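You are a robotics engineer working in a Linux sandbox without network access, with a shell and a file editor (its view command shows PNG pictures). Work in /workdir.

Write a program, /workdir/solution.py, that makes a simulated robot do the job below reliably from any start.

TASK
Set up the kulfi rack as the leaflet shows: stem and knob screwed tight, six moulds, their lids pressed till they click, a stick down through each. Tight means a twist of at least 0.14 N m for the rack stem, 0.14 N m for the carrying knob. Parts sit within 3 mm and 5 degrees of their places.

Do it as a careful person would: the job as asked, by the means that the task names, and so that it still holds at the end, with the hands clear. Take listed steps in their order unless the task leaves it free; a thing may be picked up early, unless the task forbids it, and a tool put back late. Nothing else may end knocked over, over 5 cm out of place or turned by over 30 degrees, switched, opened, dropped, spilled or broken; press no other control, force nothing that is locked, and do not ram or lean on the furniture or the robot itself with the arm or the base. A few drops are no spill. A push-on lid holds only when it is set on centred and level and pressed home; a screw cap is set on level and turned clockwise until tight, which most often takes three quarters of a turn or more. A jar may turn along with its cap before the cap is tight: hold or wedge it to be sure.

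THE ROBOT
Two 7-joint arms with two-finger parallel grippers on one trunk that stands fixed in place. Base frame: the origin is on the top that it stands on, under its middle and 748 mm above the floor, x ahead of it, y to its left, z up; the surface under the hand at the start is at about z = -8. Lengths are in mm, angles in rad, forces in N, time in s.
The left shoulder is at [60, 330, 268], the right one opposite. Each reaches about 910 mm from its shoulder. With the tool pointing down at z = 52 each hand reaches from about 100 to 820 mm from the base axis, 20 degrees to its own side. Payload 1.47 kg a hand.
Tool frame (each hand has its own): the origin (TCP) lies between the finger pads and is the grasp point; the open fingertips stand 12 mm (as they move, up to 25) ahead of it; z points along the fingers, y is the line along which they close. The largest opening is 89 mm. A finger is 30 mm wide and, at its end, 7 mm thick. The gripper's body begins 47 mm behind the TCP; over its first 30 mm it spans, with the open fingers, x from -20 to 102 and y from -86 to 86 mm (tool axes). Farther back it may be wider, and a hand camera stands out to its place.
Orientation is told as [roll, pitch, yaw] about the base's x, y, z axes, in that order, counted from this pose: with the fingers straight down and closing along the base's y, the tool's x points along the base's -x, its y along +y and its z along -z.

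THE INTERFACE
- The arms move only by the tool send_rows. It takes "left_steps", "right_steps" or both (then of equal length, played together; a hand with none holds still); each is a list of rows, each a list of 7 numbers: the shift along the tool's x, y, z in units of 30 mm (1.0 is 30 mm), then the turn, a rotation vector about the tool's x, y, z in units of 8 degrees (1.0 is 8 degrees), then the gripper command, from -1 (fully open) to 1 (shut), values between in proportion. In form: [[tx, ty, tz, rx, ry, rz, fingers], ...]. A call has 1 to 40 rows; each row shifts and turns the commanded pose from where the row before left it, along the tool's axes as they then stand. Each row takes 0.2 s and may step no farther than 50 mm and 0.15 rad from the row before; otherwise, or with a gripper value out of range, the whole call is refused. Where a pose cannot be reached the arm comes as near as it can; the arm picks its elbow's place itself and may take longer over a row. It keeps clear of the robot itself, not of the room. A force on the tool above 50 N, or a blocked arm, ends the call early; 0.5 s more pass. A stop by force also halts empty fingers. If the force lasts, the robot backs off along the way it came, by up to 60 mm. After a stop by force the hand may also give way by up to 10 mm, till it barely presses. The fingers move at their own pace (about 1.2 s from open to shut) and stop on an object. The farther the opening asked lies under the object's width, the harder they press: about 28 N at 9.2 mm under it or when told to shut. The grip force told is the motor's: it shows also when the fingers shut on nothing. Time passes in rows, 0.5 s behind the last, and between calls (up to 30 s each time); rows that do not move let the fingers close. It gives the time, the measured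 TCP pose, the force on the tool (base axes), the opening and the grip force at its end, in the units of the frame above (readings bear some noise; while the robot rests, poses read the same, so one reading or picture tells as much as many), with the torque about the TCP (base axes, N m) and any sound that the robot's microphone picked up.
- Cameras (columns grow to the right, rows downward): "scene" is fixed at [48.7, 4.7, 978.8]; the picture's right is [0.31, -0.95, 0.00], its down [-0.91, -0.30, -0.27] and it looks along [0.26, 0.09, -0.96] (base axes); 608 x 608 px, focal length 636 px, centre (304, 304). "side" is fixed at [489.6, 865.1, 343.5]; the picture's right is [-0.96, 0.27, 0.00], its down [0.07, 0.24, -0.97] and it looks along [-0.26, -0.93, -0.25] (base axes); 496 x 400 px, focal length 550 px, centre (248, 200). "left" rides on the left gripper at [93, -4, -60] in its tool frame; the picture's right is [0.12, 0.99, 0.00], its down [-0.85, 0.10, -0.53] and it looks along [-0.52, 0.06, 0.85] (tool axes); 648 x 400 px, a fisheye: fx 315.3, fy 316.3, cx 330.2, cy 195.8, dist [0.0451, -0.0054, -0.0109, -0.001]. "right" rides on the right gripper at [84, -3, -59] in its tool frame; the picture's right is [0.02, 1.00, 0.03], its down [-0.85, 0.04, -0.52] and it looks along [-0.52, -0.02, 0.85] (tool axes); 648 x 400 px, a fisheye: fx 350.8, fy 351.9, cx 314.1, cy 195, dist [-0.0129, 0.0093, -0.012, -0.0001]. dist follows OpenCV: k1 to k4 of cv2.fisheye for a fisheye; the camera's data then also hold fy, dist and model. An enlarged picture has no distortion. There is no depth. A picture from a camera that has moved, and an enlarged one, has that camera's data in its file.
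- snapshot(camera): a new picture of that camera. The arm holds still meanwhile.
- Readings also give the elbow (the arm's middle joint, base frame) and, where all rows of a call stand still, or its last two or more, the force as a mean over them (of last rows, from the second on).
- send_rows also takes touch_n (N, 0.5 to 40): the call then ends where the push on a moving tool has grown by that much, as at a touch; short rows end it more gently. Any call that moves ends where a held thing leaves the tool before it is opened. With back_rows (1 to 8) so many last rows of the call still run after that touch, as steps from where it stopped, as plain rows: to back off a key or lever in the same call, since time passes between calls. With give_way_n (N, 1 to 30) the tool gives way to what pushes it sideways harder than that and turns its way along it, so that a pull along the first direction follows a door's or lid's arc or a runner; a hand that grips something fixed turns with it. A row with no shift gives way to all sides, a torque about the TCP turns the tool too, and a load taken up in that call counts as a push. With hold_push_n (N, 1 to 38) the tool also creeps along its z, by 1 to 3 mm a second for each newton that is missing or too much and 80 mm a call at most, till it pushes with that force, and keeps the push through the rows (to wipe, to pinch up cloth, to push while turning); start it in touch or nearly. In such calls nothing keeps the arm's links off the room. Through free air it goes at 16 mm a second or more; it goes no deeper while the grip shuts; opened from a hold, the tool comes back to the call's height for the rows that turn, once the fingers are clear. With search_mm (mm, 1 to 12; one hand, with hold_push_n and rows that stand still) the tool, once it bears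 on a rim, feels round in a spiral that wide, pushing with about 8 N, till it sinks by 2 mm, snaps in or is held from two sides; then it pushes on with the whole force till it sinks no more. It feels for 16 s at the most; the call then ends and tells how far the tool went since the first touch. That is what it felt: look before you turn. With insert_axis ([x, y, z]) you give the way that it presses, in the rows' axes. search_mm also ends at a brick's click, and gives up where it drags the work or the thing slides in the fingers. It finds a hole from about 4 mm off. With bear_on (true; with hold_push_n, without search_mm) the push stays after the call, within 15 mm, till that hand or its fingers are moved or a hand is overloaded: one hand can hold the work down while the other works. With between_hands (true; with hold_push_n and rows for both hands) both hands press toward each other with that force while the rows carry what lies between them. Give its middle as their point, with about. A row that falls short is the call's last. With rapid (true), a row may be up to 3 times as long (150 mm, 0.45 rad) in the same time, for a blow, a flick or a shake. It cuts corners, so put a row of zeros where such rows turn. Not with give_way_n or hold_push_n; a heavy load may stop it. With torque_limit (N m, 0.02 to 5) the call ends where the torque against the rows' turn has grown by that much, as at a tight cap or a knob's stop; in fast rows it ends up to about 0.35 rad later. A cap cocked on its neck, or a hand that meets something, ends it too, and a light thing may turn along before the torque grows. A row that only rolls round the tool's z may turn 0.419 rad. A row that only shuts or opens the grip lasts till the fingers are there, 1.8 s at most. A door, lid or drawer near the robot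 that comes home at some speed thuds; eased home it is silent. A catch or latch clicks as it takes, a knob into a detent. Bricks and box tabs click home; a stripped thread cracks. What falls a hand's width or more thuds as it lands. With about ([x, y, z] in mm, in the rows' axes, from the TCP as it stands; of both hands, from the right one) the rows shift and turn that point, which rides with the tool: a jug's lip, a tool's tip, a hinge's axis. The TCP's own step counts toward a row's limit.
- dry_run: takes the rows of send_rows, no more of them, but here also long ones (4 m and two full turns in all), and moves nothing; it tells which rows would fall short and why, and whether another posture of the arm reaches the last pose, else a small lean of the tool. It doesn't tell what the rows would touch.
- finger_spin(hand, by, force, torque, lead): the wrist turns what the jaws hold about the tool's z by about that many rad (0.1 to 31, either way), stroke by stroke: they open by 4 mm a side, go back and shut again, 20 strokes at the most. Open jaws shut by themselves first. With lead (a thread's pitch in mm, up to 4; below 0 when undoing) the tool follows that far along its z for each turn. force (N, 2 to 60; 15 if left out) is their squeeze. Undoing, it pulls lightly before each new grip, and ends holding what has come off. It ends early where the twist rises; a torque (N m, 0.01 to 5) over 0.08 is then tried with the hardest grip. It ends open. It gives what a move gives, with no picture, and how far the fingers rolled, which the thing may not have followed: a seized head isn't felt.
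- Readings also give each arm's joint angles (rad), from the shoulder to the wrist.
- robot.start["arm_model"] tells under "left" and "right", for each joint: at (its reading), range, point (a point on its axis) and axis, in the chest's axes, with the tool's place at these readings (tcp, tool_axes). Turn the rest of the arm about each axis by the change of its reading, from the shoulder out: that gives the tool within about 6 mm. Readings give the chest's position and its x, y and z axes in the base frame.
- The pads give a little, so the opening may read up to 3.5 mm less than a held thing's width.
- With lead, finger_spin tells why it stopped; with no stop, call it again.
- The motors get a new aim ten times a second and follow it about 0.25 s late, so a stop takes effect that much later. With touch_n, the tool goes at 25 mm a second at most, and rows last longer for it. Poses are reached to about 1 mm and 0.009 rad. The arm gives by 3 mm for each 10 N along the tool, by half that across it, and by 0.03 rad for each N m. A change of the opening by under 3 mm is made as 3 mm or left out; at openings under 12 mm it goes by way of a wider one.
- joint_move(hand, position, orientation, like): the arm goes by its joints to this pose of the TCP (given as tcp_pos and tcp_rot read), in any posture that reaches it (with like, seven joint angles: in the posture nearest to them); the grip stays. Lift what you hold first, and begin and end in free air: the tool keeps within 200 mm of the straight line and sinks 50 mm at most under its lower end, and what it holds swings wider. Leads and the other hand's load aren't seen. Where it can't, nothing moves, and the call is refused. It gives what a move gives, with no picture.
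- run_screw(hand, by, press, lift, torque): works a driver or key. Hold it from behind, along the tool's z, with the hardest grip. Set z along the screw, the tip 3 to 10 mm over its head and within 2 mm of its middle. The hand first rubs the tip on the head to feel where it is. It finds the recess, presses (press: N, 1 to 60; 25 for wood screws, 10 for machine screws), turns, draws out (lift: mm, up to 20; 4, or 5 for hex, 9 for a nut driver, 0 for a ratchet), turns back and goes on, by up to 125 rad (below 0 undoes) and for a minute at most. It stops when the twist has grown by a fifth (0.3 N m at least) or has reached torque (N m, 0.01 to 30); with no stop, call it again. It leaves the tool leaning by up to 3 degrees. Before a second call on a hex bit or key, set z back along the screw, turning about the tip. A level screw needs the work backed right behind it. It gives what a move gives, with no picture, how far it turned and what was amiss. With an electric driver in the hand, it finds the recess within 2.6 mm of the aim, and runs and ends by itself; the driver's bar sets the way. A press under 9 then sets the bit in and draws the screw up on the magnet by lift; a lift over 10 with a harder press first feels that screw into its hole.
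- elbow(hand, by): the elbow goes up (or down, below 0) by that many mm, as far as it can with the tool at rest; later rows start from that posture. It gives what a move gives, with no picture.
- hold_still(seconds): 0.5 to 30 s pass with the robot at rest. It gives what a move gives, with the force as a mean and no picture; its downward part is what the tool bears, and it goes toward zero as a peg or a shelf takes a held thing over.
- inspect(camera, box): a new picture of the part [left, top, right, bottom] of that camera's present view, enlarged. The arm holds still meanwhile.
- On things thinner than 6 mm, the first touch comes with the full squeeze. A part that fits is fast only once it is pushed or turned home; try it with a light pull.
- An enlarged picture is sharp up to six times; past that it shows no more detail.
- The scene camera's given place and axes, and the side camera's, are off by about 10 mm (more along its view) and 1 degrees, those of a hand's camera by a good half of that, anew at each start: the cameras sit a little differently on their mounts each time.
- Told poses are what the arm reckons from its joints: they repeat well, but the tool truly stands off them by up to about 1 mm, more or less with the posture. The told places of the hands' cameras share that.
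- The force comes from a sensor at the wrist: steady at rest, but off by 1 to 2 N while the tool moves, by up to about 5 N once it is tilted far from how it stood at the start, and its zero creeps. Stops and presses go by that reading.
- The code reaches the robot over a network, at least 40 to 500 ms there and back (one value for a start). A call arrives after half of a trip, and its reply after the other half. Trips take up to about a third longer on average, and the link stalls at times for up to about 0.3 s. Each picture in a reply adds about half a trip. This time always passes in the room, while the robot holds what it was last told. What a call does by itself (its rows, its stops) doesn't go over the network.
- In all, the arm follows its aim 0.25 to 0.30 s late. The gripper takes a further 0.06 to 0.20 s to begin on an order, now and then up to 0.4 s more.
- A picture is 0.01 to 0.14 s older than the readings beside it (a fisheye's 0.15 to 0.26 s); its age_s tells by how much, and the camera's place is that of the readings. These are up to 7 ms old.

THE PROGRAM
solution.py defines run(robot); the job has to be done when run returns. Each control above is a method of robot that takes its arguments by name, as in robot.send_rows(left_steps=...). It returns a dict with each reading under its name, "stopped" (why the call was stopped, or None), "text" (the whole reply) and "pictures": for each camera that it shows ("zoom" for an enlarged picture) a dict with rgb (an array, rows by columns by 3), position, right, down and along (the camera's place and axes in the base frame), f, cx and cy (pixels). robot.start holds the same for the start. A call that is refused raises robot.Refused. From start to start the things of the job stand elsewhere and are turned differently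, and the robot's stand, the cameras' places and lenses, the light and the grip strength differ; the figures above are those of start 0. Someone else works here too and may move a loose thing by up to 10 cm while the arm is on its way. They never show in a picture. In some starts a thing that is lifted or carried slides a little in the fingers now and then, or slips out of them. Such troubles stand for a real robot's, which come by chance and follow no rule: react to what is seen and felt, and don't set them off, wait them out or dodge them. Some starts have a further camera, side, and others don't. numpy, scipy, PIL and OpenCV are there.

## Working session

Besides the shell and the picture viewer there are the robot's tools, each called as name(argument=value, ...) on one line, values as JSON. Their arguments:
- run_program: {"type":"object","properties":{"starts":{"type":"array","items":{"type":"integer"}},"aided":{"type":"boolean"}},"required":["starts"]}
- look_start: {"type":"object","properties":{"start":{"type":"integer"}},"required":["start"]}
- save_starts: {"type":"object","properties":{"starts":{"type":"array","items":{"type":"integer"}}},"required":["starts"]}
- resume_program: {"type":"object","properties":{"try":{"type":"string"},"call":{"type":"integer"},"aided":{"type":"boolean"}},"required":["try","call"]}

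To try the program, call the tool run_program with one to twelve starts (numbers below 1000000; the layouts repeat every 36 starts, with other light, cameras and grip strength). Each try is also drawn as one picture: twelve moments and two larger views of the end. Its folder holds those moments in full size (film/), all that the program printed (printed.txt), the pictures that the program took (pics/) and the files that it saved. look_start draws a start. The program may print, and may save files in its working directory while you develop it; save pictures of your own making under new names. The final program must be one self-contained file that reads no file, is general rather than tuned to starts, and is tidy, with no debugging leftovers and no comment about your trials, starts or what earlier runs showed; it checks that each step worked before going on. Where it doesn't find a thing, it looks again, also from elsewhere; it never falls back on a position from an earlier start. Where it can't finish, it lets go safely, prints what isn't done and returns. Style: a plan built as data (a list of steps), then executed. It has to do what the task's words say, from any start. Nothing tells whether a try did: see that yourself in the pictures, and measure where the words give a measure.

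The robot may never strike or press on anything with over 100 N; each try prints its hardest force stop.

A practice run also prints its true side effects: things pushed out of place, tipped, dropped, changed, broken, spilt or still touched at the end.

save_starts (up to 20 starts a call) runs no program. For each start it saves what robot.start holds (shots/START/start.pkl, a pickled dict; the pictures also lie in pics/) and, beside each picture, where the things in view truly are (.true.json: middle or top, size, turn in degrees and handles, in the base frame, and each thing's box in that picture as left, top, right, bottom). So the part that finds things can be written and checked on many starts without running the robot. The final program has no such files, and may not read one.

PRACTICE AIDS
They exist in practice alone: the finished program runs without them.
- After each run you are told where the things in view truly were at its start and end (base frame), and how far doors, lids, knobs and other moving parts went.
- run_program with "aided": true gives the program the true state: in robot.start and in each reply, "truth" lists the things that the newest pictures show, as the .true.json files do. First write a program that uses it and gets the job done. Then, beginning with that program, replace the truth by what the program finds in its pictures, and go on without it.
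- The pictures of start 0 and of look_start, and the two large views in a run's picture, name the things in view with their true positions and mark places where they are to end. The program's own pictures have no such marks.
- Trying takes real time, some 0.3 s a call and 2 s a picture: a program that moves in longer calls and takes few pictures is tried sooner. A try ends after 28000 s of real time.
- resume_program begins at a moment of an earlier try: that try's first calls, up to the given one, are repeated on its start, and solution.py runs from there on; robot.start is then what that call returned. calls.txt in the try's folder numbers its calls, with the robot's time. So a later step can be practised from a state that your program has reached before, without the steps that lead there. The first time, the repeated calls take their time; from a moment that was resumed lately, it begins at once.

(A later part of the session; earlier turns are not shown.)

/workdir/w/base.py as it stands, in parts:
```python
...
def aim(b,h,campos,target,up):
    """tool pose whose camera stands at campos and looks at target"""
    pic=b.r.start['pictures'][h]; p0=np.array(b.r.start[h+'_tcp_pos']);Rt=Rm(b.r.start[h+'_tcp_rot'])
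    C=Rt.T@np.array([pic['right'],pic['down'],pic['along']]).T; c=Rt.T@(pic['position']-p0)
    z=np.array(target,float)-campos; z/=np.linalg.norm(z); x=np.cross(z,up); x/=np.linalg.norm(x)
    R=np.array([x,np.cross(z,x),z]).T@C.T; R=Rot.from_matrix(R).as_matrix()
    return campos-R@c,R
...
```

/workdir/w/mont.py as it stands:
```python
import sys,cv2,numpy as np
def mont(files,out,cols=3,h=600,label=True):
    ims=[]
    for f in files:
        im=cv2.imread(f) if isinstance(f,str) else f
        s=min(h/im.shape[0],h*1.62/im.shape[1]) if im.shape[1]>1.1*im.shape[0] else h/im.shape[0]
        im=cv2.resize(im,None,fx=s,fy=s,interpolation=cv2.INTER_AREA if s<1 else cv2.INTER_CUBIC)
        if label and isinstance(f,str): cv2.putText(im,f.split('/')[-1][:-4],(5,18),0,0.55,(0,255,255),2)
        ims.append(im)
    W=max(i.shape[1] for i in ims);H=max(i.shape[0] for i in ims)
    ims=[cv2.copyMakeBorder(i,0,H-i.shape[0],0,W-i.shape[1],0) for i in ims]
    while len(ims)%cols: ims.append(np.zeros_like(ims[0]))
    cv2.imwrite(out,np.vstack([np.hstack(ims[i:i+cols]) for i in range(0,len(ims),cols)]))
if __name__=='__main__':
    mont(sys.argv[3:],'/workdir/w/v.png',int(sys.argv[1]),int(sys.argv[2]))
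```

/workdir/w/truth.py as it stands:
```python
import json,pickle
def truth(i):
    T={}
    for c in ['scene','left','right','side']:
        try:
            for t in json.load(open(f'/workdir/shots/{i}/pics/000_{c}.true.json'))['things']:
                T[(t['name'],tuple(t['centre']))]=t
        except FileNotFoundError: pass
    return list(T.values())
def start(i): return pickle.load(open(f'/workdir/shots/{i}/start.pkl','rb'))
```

View /workdir/w/v.png

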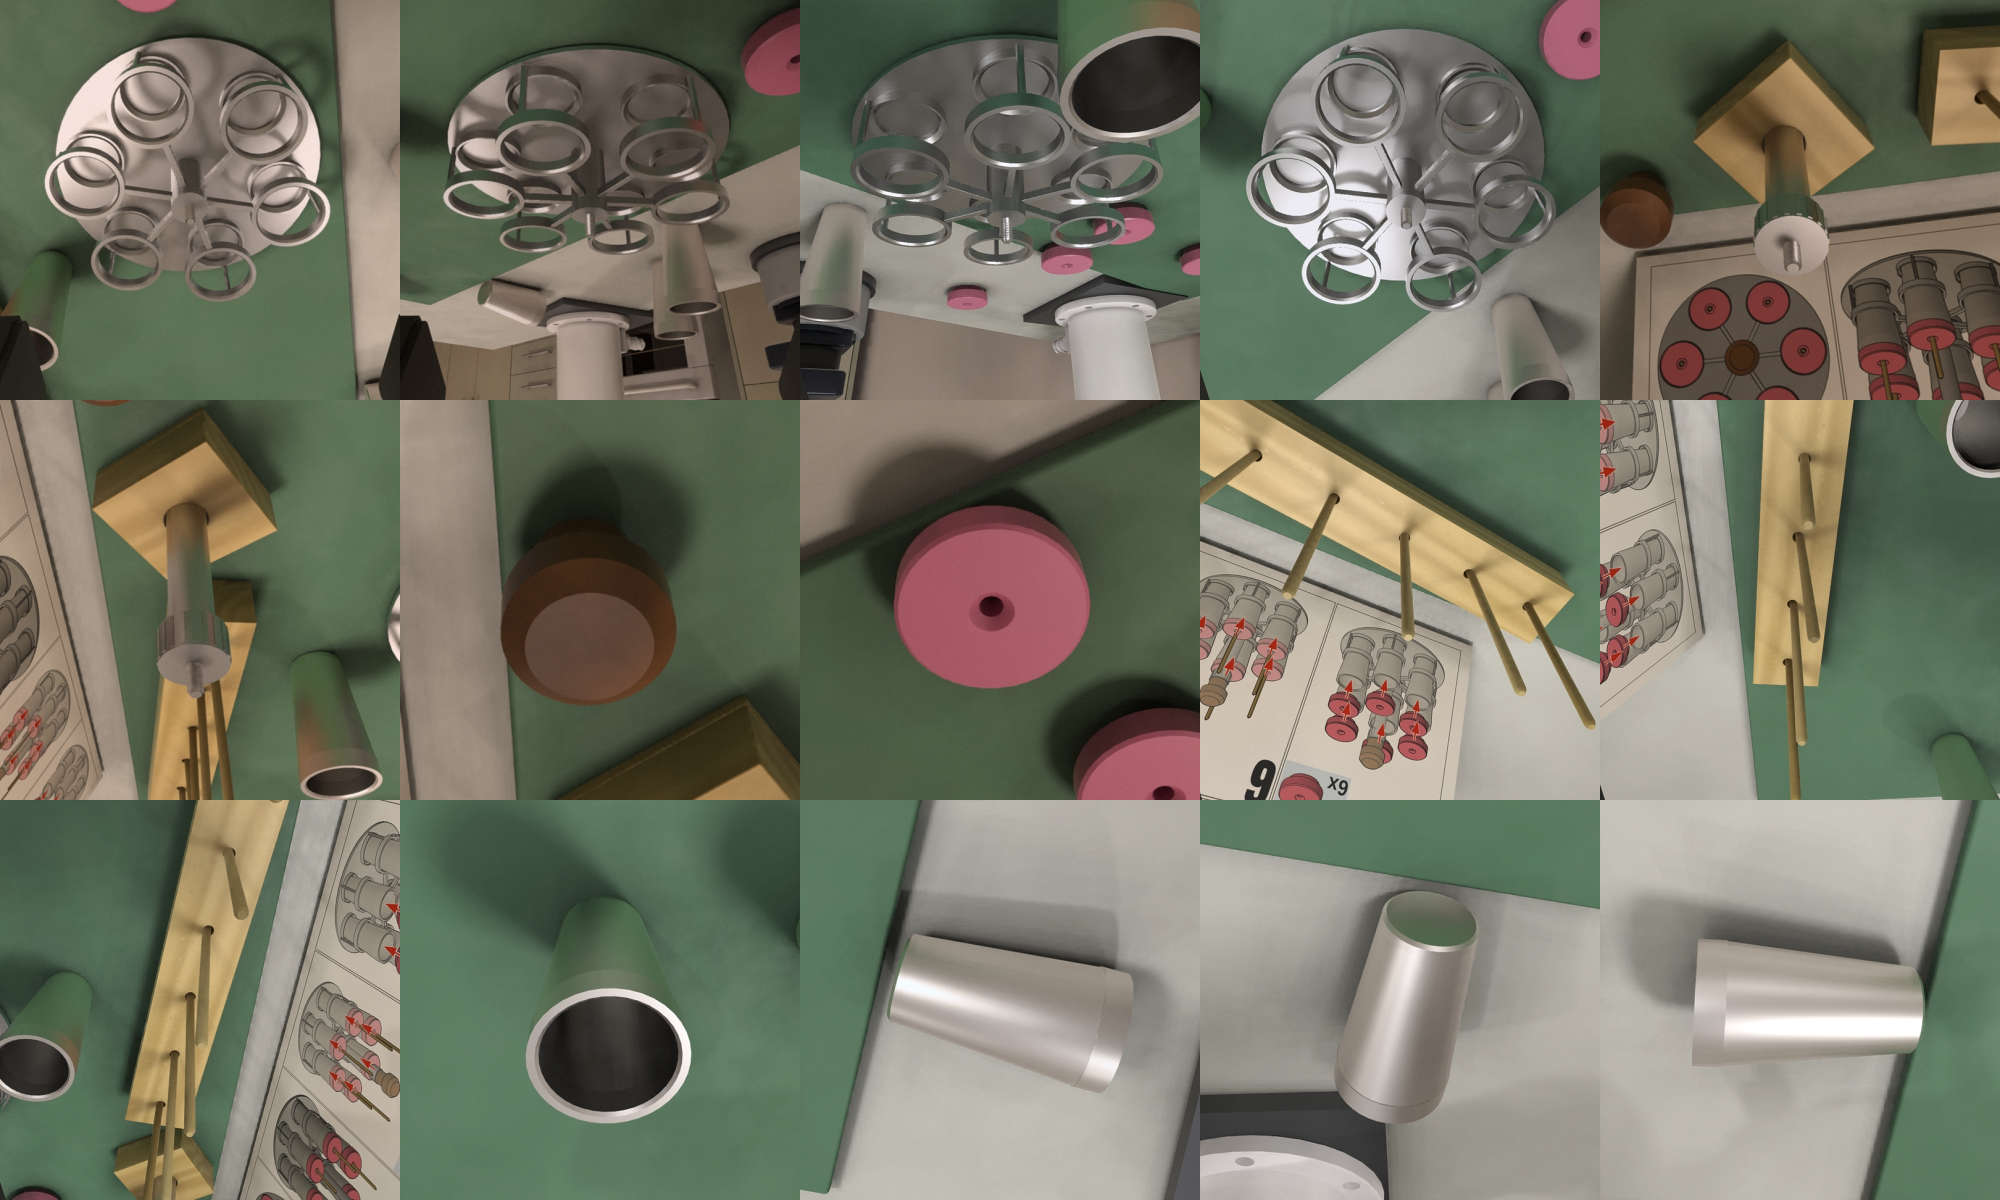

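```bash
mkdir -p /workdir/src; cd /workdir/src; cat > a_geom.py <<'E'
import itertools
from dataclasses import dataclass, field

import cv2
import numpy as np
from scipy.spatial.transform import Rotation

# ---------------------------------------------------------------- geometry

EX, EY, EZ = np.eye(3)
TOOL_ZERO = np.diag([-1.0, 1.0, -1.0])
HANDS = ("left", "right")


def norm(v):
    return np.linalg.norm(v, axis=-1)


def unit(v):
    v = np.asarray(v, float)
    return v / np.maximum(norm(v), 1e-9)[..., None]


def wrap(angle):
    return (angle + np.pi) % (2 * np.pi) - np.pi


def heading(angle):
    """Level unit vector(s) at an angle from x."""
    return np.stack([np.cos(angle), np.sin(angle), np.zeros_like(angle)], -1)


def angle_between(a, b):
    return float(np.arccos(np.clip(unit(a) @ unit(b), -1, 1)))


def frame(axes=np.eye(3), origin=(0, 0, 0)):
    pose = np.eye(4)
    pose[:3, :3], pose[:3, 3] = axes, origin
    return pose


def shift(vector):
    return frame(origin=vector)


def turn(rotvec):
    return frame(cv2.Rodrigues(np.array(rotvec, float))[0])


def nudge(x):
    """Pose from three shifts and a rotation vector."""
    return shift(x[:3]) @ turn(x[3:6])


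def rotvec(pose):
    return Rotation.from_matrix(pose[..., :3, :3]).as_rotvec()


def inverse(pose):
    return np.linalg.inv(pose)


def carry(pose, points):
    return np.asarray(points, float) @ pose[:3, :3].T + pose[:3, 3]


def along(axis, origin):
    """The least turned frame whose z runs along an axis."""
    hinge = np.cross(EZ, axis)
    hinge = unit(hinge) if norm(hinge) > 1e-9 else EX
    return shift(origin) @ turn(hinge * angle_between(EZ, axis))


def sized(pose, scale):
    return pose @ np.diag([scale, scale, scale, 1.0])
E
cat > b_view.py <<'E'


# ---------------------------------------------------------------- pictures

class View:
    """A picture with its lens and its place in the base frame."""

    def __init__(self, picture, correction=np.eye(4)):
        axes = np.array([picture["right"], picture["down"], picture["along"]], float).T
        self.told = frame(Rotation.from_matrix(axes).as_matrix(), picture["position"])
        self.pose = self.told @ correction
        self.rgb = np.asarray(picture["rgb"], np.float32)
        self.size = np.array(self.rgb.shape[1::-1])
        self.focal = np.array([picture["f"], picture.get("fy", picture["f"])], float)
        self.centre = np.array([picture["cx"], picture["cy"]], float) - 0.5
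        self.fisheye = picture.get("model") == "fisheye"
        self.dist = np.array(picture.get("dist", np.zeros(4)), float)
        self.smooth = cv2.GaussianBlur(self.rgb, (0, 0), 1.0)

    @property
    def eye(self):
        return self.pose[:3, 3]

    def lens(self, local):
        """Pixels of points given in the camera's own frame."""
        if self.fisheye:
            radius = np.maximum(norm(local[..., :2]), 1e-9)
            angle = np.arctan2(radius, local[..., 2])
            bend = np.polyval([*self.dist[::-1], 1.0], np.minimum(angle, 1.3) ** 2)
            flat = local[..., :2] * (angle * bend / radius)[..., None]
        else:
            flat = local[..., :2] / np.maximum(local[..., 2:], 1e-3)
        return self.centre + self.focal * flat

    def project(self, points):
        return self.lens(carry(inverse(self.pose), points))

    def rays(self, pixels):
        flat = (np.asarray(pixels, float) - self.centre) / self.focal
        depth = np.ones(flat.shape[:-1])
        if self.fisheye:
            angle = bent = np.maximum(norm(flat), 1e-9)
            for _ in range(6):
                angle = bent / np.polyval([*self.dist[::-1], 1.0], angle ** 2)
            depth = bent / np.tan(angle)
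        return unit(np.concatenate([flat, depth[..., None]], -1)) @ self.pose[:3, :3].T

    def at_height(self, pixels, z):
        rays = self.rays(pixels)
        return self.eye + rays * ((z - self.eye[2]) / rays[..., 2])[..., None]

    def shows(self, pixels, border=4):
        return np.all((pixels >= border) & (pixels < self.size - border), -1)

    def sample(self, pixels, image=None):
        """Colours at an array of pixels shaped (rows, columns, 2)."""
        image = self.smooth if image is None else image
        pixels = np.clip(pixels, -50, 5000).astype(np.float32)
        return cv2.remap(image, pixels, None, cv2.INTER_LINEAR, borderMode=cv2.BORDER_REPLICATE)


def edge_field(image, blur, floor=2.5):
    """Edge direction at each pixel as a doubled angle, fading out where edges are weak."""
    gx = cv2.Sobel(image, cv2.CV_32F, 1, 0, scale=1 / 8)
    gy = cv2.Sobel(image, cv2.CV_32F, 0, 1, scale=1 / 8)
    xx, yy, xy = (gx * gx).mean(2), (gy * gy).mean(2), (gx * gy).mean(2)
    energy = xx + yy
    level = cv2.dilate(energy, np.ones((3, 3))) + floor ** 2
    return cv2.GaussianBlur(np.dstack([xx - yy, 2 * xy]) / level[..., None], (0, 0), blur)


def doubled(normals):
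    return np.stack([normals[..., 0] ** 2 - normals[..., 1] ** 2, 2 * normals[..., 0] * normals[..., 1]], -1)


def trace(view, local, points, tangents):
    """Pixels and unit normals of model edges; local takes the model into the camera's frame."""
    pixels = view.lens(carry(local, points))
    way = unit(view.lens(carry(local, points + 0.1 * tangents)) - pixels)
    return pixels, np.stack([-way[..., 1], way[..., 0]], -1)


def best_slide(edges, pixels, normals, reach):
    """The shift in the picture that lays an outline best on an edge field, and its score."""
    reach = int(np.ceil(reach))
    low = np.floor(pixels.min(0)).astype(int)
    spot = np.round(pixels - low).astype(int)
    stamp = np.zeros((*(spot.max(0) + 1)[::-1], 2), np.float32)
    np.add.at(stamp, (spot[:, 1], spot[:, 0]), doubled(normals) / len(spot))
    window = cv2.warpAffine(edges, np.float32([[1, 0, reach - low[0]], [0, 1, reach - low[1]]]),
                            (stamp.shape[1] + 2 * reach, stamp.shape[0] + 2 * reach))
    _, score, _, where = cv2.minMaxLoc(cv2.matchTemplate(window, stamp, cv2.TM_CCORR))
    return np.array(where) - reach, score


def nearest_edges(view, pixels, normals, reach):
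    """For each outline point, the offset along its normal to the likeliest edge, and a weight."""
    half = int(np.ceil(reach)) + 2
    steps = np.arange(-half, half + 1.0)
    line = pixels[:, None] + steps[:, None] * normals[:, None]
    side = 1.5 * np.stack([normals[:, 1], -normals[:, 0]], -1)[:, None]
    before, middle, after = (view.sample(line + k * side) for k in (-1, 0, 1))
    mean = (before + middle + after) / 3
    across = norm(mean[:, 2:] - mean[:, :-2]) / 2
    askew = norm(after - before)[:, 2:-2] / 3
    left, peak, right = across[:, :-2], across[:, 1:-1], across[:, 2:]
    offsets = steps[2:-2] + np.clip(0.5 * (right - left) / np.maximum(2 * peak - left - right, 1e-6), -0.5, 0.5)
    is_edge = (peak >= left) & (peak > right) & (peak > 2.0) & (askew < 0.5 * peak)
    merit = is_edge * np.sqrt(peak) * np.exp(-2 * (offsets / reach) ** 2)
    pick = np.arange(len(pixels)), merit.argmax(1)
    return offsets[pick], is_edge[pick] * peak[pick] / (peak[pick] + 4.0)


def fit_edges(sights, spread, slide=0.0, reaches=(2.5, 1.8, 1.2, 0.8, 0.6, 0.6)):
    """Fit parameters so that model edges lie on picture edges.

    A sight is (view, outline, local): outline(eye) gives the model's visible edge points and tangents,
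    local(x) takes the model into the camera's frame. spread is each parameter's expected size, slide how
    far (mm) each outline is first searched for. Gives x and, per sight, the share of edges that were met.
    """
    spread = np.asarray(spread, float)
    x = np.zeros(len(spread))
    shares = [0.0] * len(sights)
    for reach in ((None,) if slide else ()) + tuple(reaches):
        matches = []
        for index, (view, outline, local) in enumerate(sights):
            pose = local(x)
            points, tangents = outline(inverse(pose)[:3, 3])
            pixels, normals = trace(view, pose, points, tangents)
            seen = view.shows(pixels)
            if seen.sum() < max(12, 0.25 * len(seen)):
                shares[index] = 0.0
                continue
            points, pixels, normals = points[seen], pixels[seen], normals[seen]
            per_mm = view.focal[0] / norm(carry(pose, points.mean(0)))
            if reach is None:
                edges = edge_field(view.smooth, max(1.0, 0.5 * per_mm))
                offsets = normals @ best_slide(edges, pixels, normals, slide * per_mm)[0]
                weights, tolerance = np.ones(len(points)), 3.0 * slide * per_mm
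            else:
                offsets, weights = nearest_edges(view, pixels, normals, max(2.0, reach * per_mm))
                tolerance = max(0.5, 0.3 * reach * per_mm)
                shares[index] = float(np.mean((weights > 0) & (np.abs(offsets) < max(0.8, 0.35 * per_mm))))
            matches.append((view, local, points, pixels + offsets[:, None] * normals, normals, weights,
                            np.full(len(points), tolerance)))
        if not matches:
            break

        def misses(values):
            return np.concatenate([np.sum((view.lens(carry(local(values), points)) - goals) * normals, 1)
                                   for view, local, points, goals, normals, _, _ in matches])

        weights, tolerance = (np.concatenate([match[k] for match in matches]) for k in (5, 6))
        miss = misses(x)
        slopes = np.array([(misses(x + 1e-3 * step) - miss) / 1e-3 for step in np.diag(spread)]).T
        change = np.zeros(len(x))
        for _ in range(6):
            trust = weights / (1 + ((miss + slopes @ change) / tolerance) ** 2) / 9.0
            change = -np.linalg.solve(slopes.T @ (slopes * trust[:, None]) + np.eye(len(x)),
                                      slopes.T @ (miss * trust) + x / spread)
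        x = x + change * spread
    return x, shares
E
cd ../w; cat > dev.py <<'E'
import glob,pickle,sys
from mont import mont
from truth import truth,start
exec(compile(''.join(open(f).read() for f in sorted(glob.glob('/workdir/src/*.py'))),'/workdir/w/_all.py','exec'))
open('/workdir/w/_all.py','w').write(''.join(open(f).read() for f in sorted(glob.glob('/workdir/src/*.py'))))
np.set_printoptions(suppress=True,precision=2,linewidth=170)
def canvas(v,g=1): return (255*(v.rgb[...,::-1]/255)**g).astype(np.uint8).copy()
def dots(im,px,c=(0,0,255),r=0):
    for p in np.clip(np.atleast_2d(px),-99,9999): cv2.circle(im,(int(round(p[0])),int(round(p[1]))),r,c,-1 if r<3 else 1)
    return im
E
cat > meas.py <<'E'
from dev import *
L=pickle.load(open('../runs/007_start30/log.pkl','rb'))
def circ(c,r,z,n=60):
    a=np.arange(n)*2*np.pi/n; return np.array([c[0],c[1],z])+r*heading(a),heading(a+np.pi/2)
def cat(l): return np.vstack([a for a,b in l]),np.vstack([b for a,b in l])
hand=lambda i:0 if i<28 else 1
ids=[1,3,5,7,9,11,13,15,29,31,33,35,37]
V={i:View(L[i][1]) for i in range(1,len(L),2)}
def rackfit(D,ro,ri,yaw,fix,P,slide):
    out=cat([circ(D*heading(k*np.pi/3),r,0) for k in range(6) for r in (ro,ri)])
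    S=[(V[i],lambda e:out,(lambda x,i=i:inverse(V[i].told@fix[hand(i)]@nudge(x[7+6*hand(i):]))@sized(P@nudge(x[:6]),1+x[6]))) for i in ids]
    x,sh=fit_edges(S,[5,5,5,.05,.05,.05,.03]+([5]*3+[.01]*3)*2,slide)
    return x,sh
if __name__=='__main__':
    fix=[np.eye(4)]*2
    for yaw in (-96,-66):
        P=shift([306,-52,43])@turn(EZ*np.radians(yaw)); x,sh=rackfit(62,22,19.5,0,fix,P,12); print(yaw,x,np.array(sh))
        if yaw==-96 or np.mean(sh)>best[0]: best=np.mean(sh),x,P
    _,x,P=best; D=62*(1+x[6]); P=P@nudge(x[:6]); fix=[nudge(x[7:]),nudge(x[13:])]; print(D,P)
    pickle.dump((D,P,fix),open('cal.pkl','wb'))
E
cat > hough.py <<'E'
from meas import *
def hough(views,poses,rs,zs,thin=True):
    a=np.arange(72)*2*np.pi/72; H=0
    for v in views:
        F=edge_field(v.smooth,0.5,4)
        for P in poses:
            pts=rs[None,:,None,None]*heading(a)+zs[:,None,None,None]*EZ
            px,n=trace(v,inverse(v.pose)@P,pts.reshape(len(zs),-1,3),np.tile(heading(a+np.pi/2),(len(rs),1)))
            H=H+np.maximum(0,(v.sample(px,F)*doubled(n)).sum(-1)).reshape(len(zs),len(rs),-1).__pow__(6).mean(-1)
    return H/len(views)/len(poses)
def peaks(H,rs,zs,n=10):
    m=(H==cv2.dilate(H,np.ones((5,5)))); i,j=np.nonzero(m); o=np.argsort(-H[i,j])[:n]
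    return [(round(float(rs[j[k]]),2),round(float(zs[i[k]]),2),round(float(H[i[k],j[k]]),2)) for k in o]
if __name__=='__main__':
    D,P,fix=pickle.load(open('cal.pkl','rb'))
    for i in V: V[i].pose=V[i].told@fix[hand(i)]
    rs=np.arange(17,25,.1);zs=np.arange(-9,3,.15)
    print(peaks(hough([V[i] for i in ids],[P@shift(D*heading(k*np.pi/3)) for k in range(0,6,2)],rs,zs),rs,zs))
E
python3 meas.py; time python3 hough.py
```

```text
-96 [-0.   -0.34 -2.06  0.    0.   -0.    0.01 -0.27 -3.3  -1.76 -0.01  0.01 -0.   -1.49 -1.45  2.18  0.01  0.    0.  ] [0.47 0.4  0.51 0.48 0.49 0.48 0.46 0.52 0.35 0.39 0.36 0.4  0.36]
-66 [ 0.63 -0.73  1.67 -0.01  0.01 -0.    0.   -2.25 -1.31 -0.76  0.   -0.   -0.   -0.56 -6.97  1.97  0.01  0.    0.  ] [0.06 0.07 0.03 0.05 0.04 0.07 0.05 0.06 0.08 0.05 0.08 0.07 0.04]
62.3289921267241 [[ -0.11   0.99  -0.   305.67]
 [ -0.99  -0.11  -0.   -51.96]
 [ -0.     0.     1.    40.94]
 [  0.     0.     0.     1.  ]]
[(22.1, -0.15, 0.04), (19.5, 0.0, 0.04), (23.2, 1.2, 0.04), (20.5, 1.35, 0.03), (20.9, -1.35, 0.03), (20.7, 2.7, 0.02), (19.4, 2.25, 0.02), (19.3, -5.1, 0.02), (19.7, -5.55, 0.02), (18.8, -4.8, 0.02)]
real	0m5.150s
user	0m4.938s
sys	0m0.438s
```

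```bash
cd /workdir/w; cat > meas2.py <<'E'
from hough import *
D,P,fix=pickle.load(open('cal.pkl','rb'))
best=(0,)
for ro in (22.2,22.6,23,23.4):
  for ri in (19.8,20.2,20.6):
    x,sh=rackfit(D,ro,ri,0,fix,P,0); print(ro,ri,round(np.mean(sh),3),round(x[2],2),round(x[6],4),end=' | ')
    if np.mean(sh)>best[0]: best=np.mean(sh),x
_,x=best; D*=1+x[6]; P=P@nudge(x[:6]); fix=[fix[0]@nudge(x[7:]),fix[1]@nudge(x[13:])]
print(D,P,[np.r_[f[:3,3],rotvec(f)*57.3] for f in fix]); pickle.dump((D,P,fix),open('cal2.pkl','wb'))
for i in V: V[i].pose=V[i].told@fix[hand(i)]
W=[V[i] for i in ids]; seats=[P@shift(D*heading(k*np.pi/3)) for k in range(0,6,2)]
rs=np.arange(17,25,.1);zs=np.arange(-9,3,.15); print('upper',peaks(hough(W,seats,rs,zs),rs,zs,6))
rs=np.arange(14,23,.15);zs=np.arange(-44,-28,.2); print('lower',peaks(hough(W,seats,rs,zs),rs,zs,6))
rs=np.arange(85,91,.15);zs=np.arange(-46,-36,.2); print('plate',peaks(hough(W,[P],rs,zs),rs,zs,3))
rs=np.arange(1,14,.15);zs=np.arange(-5,24,.2); print('hub',peaks(hough(W,[P],rs,zs),rs,zs,8))
ims=[]
for i in (1,3,33):
    im=canvas(V[i])
    for s in seats:
        for r in (23.1,20.5): dots(im,V[i].project(carry(s,circ((0,0),r,0)[0])))
    ims.append(im)
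mont(ims,'v.png',3,648)
E
python3 meas2.py
```

```text
22.2 19.8 0.461 -0.2 0.0048 | 22.2 20.2 0.415 -0.28 0.0035 | 22.2 20.6 0.375 -0.08 0.0024 | 22.6 19.8 0.447 -0.45 0.0026 | 22.6 20.2 0.432 -0.55 0.0026 | 22.6 20.6 0.385 -0.55 0.0014 | 23 19.8 0.414 -0.64 0.0004 | 23 20.2 0.423 -0.37 0.0026 | 23 20.6 0.537 0.09 0.0039 | 23.4 19.8 0.424 -0.33 -0.0021 | 23.4 20.2 0.5 -0.48 0.0103 | 23.4 20.6 0.756 -0.23 0.0113 | 63.032040710417554 [[ -0.1    0.99   0.   305.79]
 [ -0.99  -0.1   -0.   -51.99]
 [ -0.    -0.     1.    40.72]
 [  0.     0.     0.     1.  ]] [array([-2.6 , -3.72, -5.76, -0.43,  0.88, -0.11]), array([-0.14, -2.07,  7.11,  0.15, -0.29,  0.6 ])]
upper [(23.6, 0.0, 0.08), (21.0, 0.0, 0.07), (19.7, -1.05, 0.05), (19.8, -6.75, 0.04), (22.0, -2.55, 0.03), (22.5, -1.95, 0.03)]
lower [(19.25, -31.4, 0.05), (16.85, -37.6, 0.04), (16.85, -33.8, 0.03), (20.15, -32.8, 0.03), (20.6, -31.6, 0.03), (19.4, -40.8, 0.02)]
plate [(88.6, -37.4, 0.1), (88.15, -40.4, 0.03), (87.7, -42.6, 0.02)]
hub [(10.75, 7.0, 0.04), (1.9, 20.8, 0.03), (1.3, 1.6, 0.02), (2.95, 19.4, 0.01), (2.95, 7.4, 0.01), (2.95, 13.8, 0.01), (1.0, 19.4, 0.01), (5.5, -1.8, 0.01)]
```

View /workdir/w/v.png

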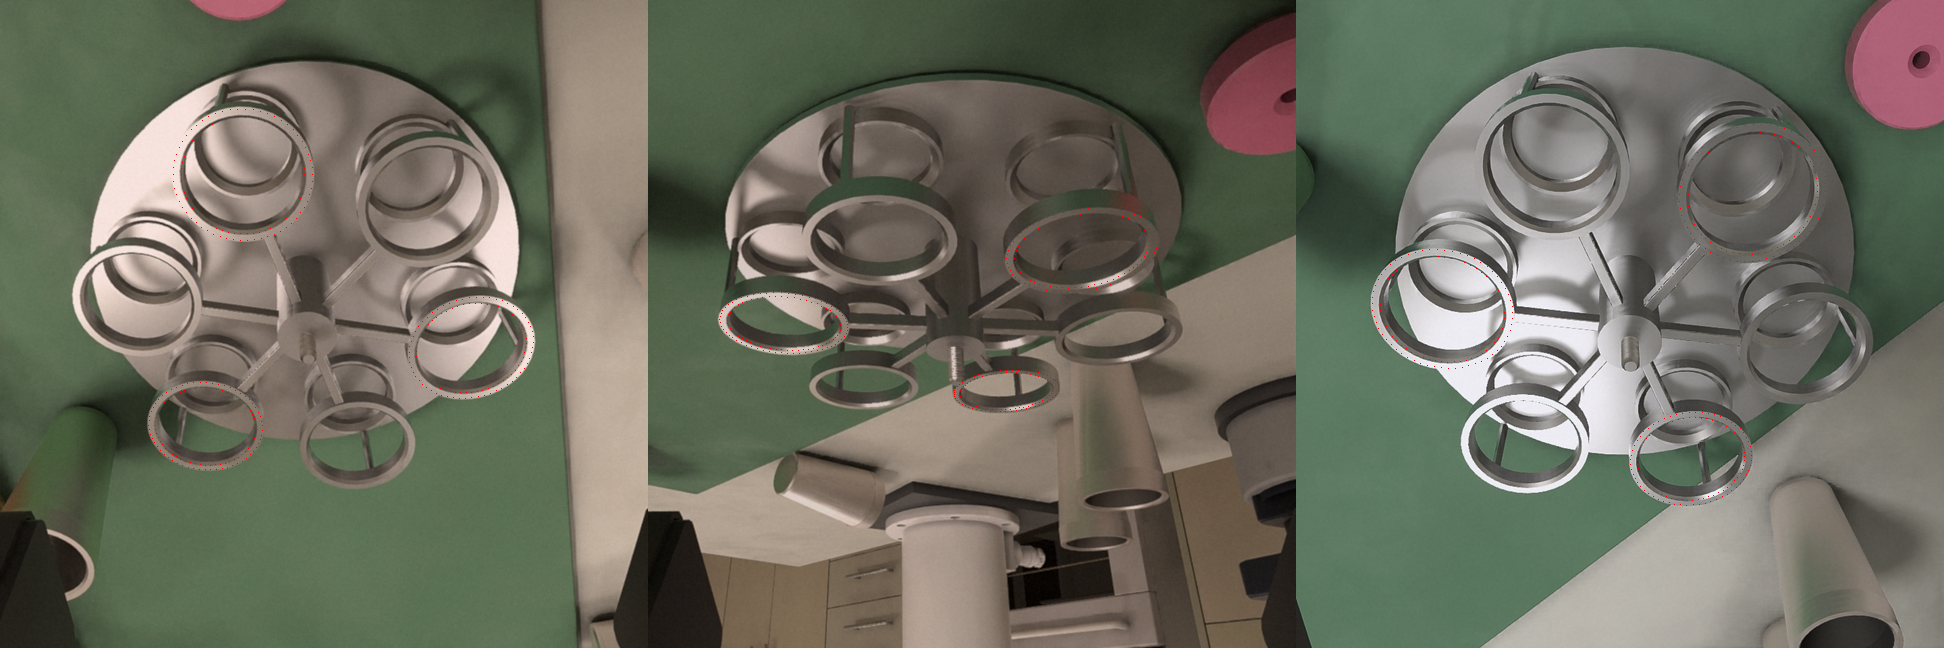

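```bash
cd /workdir/w; cat > meas3.py <<'E'
from hough import *
D,P,fix=pickle.load(open('cal2.pkl','rb'))
for it in range(2):
    x,sh=rackfit(D,23.6*D/63.03,21.0*D/63.03,0,fix,P,0); D*=1+x[6]; P=P@nudge(x[:6]); fix=[fix[0]@nudge(x[7:]),fix[1]@nudge(x[13:])]
    print(np.array(sh),D,P[:3,3],[np.r_[f[:3,3],rotvec(f)*57.3] for f in fix])
pickle.dump((D,P,fix),open('cal3.pkl','wb'))
for i in V: V[i].pose=V[i].told@fix[hand(i)]
s=D/64; print('s',s)
def prof(tag,W,poses,r0,r1,z0,z1,n,st=.15):
    rs=np.arange(r0,r1,st);zs=np.arange(z0,z1,st*1.3); print(tag,peaks(hough(W,[sized(p,s) for p in poses],rs,zs),rs,zs,n))
W=[V[i] for i in ids]; seats=[P@shift(D*heading(k*np.pi/3)) for k in range(0,6,2)]
prof('upper',W,seats,18,26,-9,2,5,.1); prof('lower',W,seats,14,23,-42,-28,5); prof('plate',W,[P],87,93,-45,-35,2); prof('hub',W,[P],1,14,0,24,4)
def centre(ii,c,r):
    o=circ((0,0),r,0); x,sh=fit_edges([(V[i],lambda e:o,lambda x,i=i:inverse(V[i].pose)@sized(shift(c+x[:3]),s*(1+x[3]))) for i in ii],[5,5,5,.05],5)
    print('centre',c+x[:3],r*(1+x[3]),sh); return shift(c+x[:3])
Q=centre((17,19),np.array([484,-186,100]),13); prof('stem',[V[17],V[19]],[Q],1,15,-22,14,9); prof('stemhole',[V[17],V[19]],[Q],7,13,-80,-55,4)
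Q=centre((21,23),np.array([494,-267,31]),13); prof('knob',[V[21],V[23]],[Q],9,20,-35,2,9,.1)
Q=centre((25,27),np.array([195,-176,15]),22.8); prof('lid',[V[25],V[27]],[Q],17,25,-18,2,6,.1);prof('lidhole',[V[25],V[27]],[Q],1,8,-8,2,4,.1)
Q=centre((45,47),np.array([372,264,77]),22.5); prof('mould',[V[45],V[47]],[Q],17,25,-14,2,6,.1);prof('mouldfoot',[V[45],V[47]],[Q],12,19,-84,-74,3,.1)
import collections
R=collections.defaultdict(list)
for i in range(36):
    T=truth(i); k=[t for t in T if t['name']=='mould rack'][0]['size'][0]/180; z=[t for t in T if t['name']=='carrying knob'][0]['foot_top_z'][0]
    for t in T: R[t['name']].append(np.r_[t['size'],t['foot_top_z'][0]-z]/k)
for k,v in R.items(): print(k,np.mean(v,0))
E
python3 meas3.py
```

```text
[0.9  0.65 0.81 0.81 0.81 0.62 0.82 0.61 0.81 0.81 0.87 0.86 0.93] 63.13995166584872 [305.8  -52.01  40.71] [array([-2.66, -3.77, -6.34, -0.43,  0.88, -0.11]), array([ 0.01, -2.09,  6.54,  0.16, -0.31,  0.61])]
[0.9  0.65 0.81 0.81 0.81 0.62 0.82 0.61 0.81 0.8  0.87 0.86 0.93] 63.27033962417513 [305.8  -52.01  40.73] [array([-2.69, -3.8 , -6.89, -0.43,  0.88, -0.11]), array([ 0.05, -2.13,  6.01,  0.16, -0.32,  0.62])]
s 0.9885990566277364
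upper [(24.0, -0.03, 0.08), (21.3, -0.03, 0.08), (20.1, -1.2, 0.05), (20.1, -6.92, 0.04), (22.3, -2.5, 0.03)]
lower [(19.55, -31.86, 0.05), (17.15, -38.1, 0.04), (17.15, -34.39, 0.03), (20.45, -33.22, 0.03), (21.05, -32.05, 0.03)]
plate [(90.0, -37.98, 0.1), (89.55, -41.1, 0.03)]
hub [(10.9, 7.02, 0.04), (1.9, 21.06, 0.03), (1.45, 1.76, 0.02), (2.95, 19.89, 0.02)]
centre [ 483.52 -186.42  100.83] 13.019222622090368 [0.9666666666666667, 0.7833333333333333]
stem [(13.15, 0.23, 0.06), (2.05, 11.93, 0.06), (13.15, -14.59, 0.03), (14.2, 1.79, 0.03), (2.8, 12.91, 0.03), (2.95, 10.57, 0.02), (11.65, -2.3, 0.02), (4.6, -12.64, 0.02), (1.75, -8.15, 0.02)]
stemhole [(10.15, -78.05, 0.07), (9.1, -79.42, 0.01), (9.1, -75.91, 0.01), (8.95, -60.89, 0.01)]
centre [ 494.21 -267.34   30.83] 12.997766976051809 [1.0, 0.55]
knob [(18.3, -6.14, 0.05), (18.1, -5.1, 0.03), (17.5, -4.97, 0.03), (17.3, -4.58, 0.03), (13.0, 0.1, 0.03), (17.7, -5.49, 0.03), (13.7, 1.4, 0.03), (17.0, -4.06, 0.03), (19.3, -7.96, 0.02)]
centre [ 194.8  -175.15   13.49] 23.55753654428765 [0.7666666666666667, 0.9]
lid [(23.7, 0.2, 0.09), (23.9, -0.45, 0.06), (22.8, 1.37, 0.05), (23.9, -8.51, 0.04), (23.5, -9.29, 0.04), (24.6, -6.95, 0.03)]
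lidhole [(2.9, -1.37, 0.12), (1.7, -3.45, 0.05), (1.2, -4.23, 0.05), (4.9, 1.75, 0.04)]
centre [371.85 264.03  77.34] 22.563111132158518 [1.0, 1.0]
mould [(19.4, -1.39, 0.15), (22.5, 0.04, 0.14), (20.1, 0.04, 0.13), (19.0, -0.87, 0.12), (20.9, -3.08, 0.08), (21.1, 1.6, 0.08)]
mouldfoot [(16.4, -78.67, 0.02), (16.9, -76.72, 0.01), (16.7, -75.94, 0.01)]
mould rack [180.   180.    64.08  -0.48]
kulfi mould [45.06 45.06 80.01 -2.12]
bamboo stick [  5.07   4.83 130.08   3.88]
rack stem [ 25.93  25.93 111.99   3.9 ]
carrying knob [36.13 36.13 33.07  0.  ]
mould lid [47.   47.   16.97 -3.77]
```

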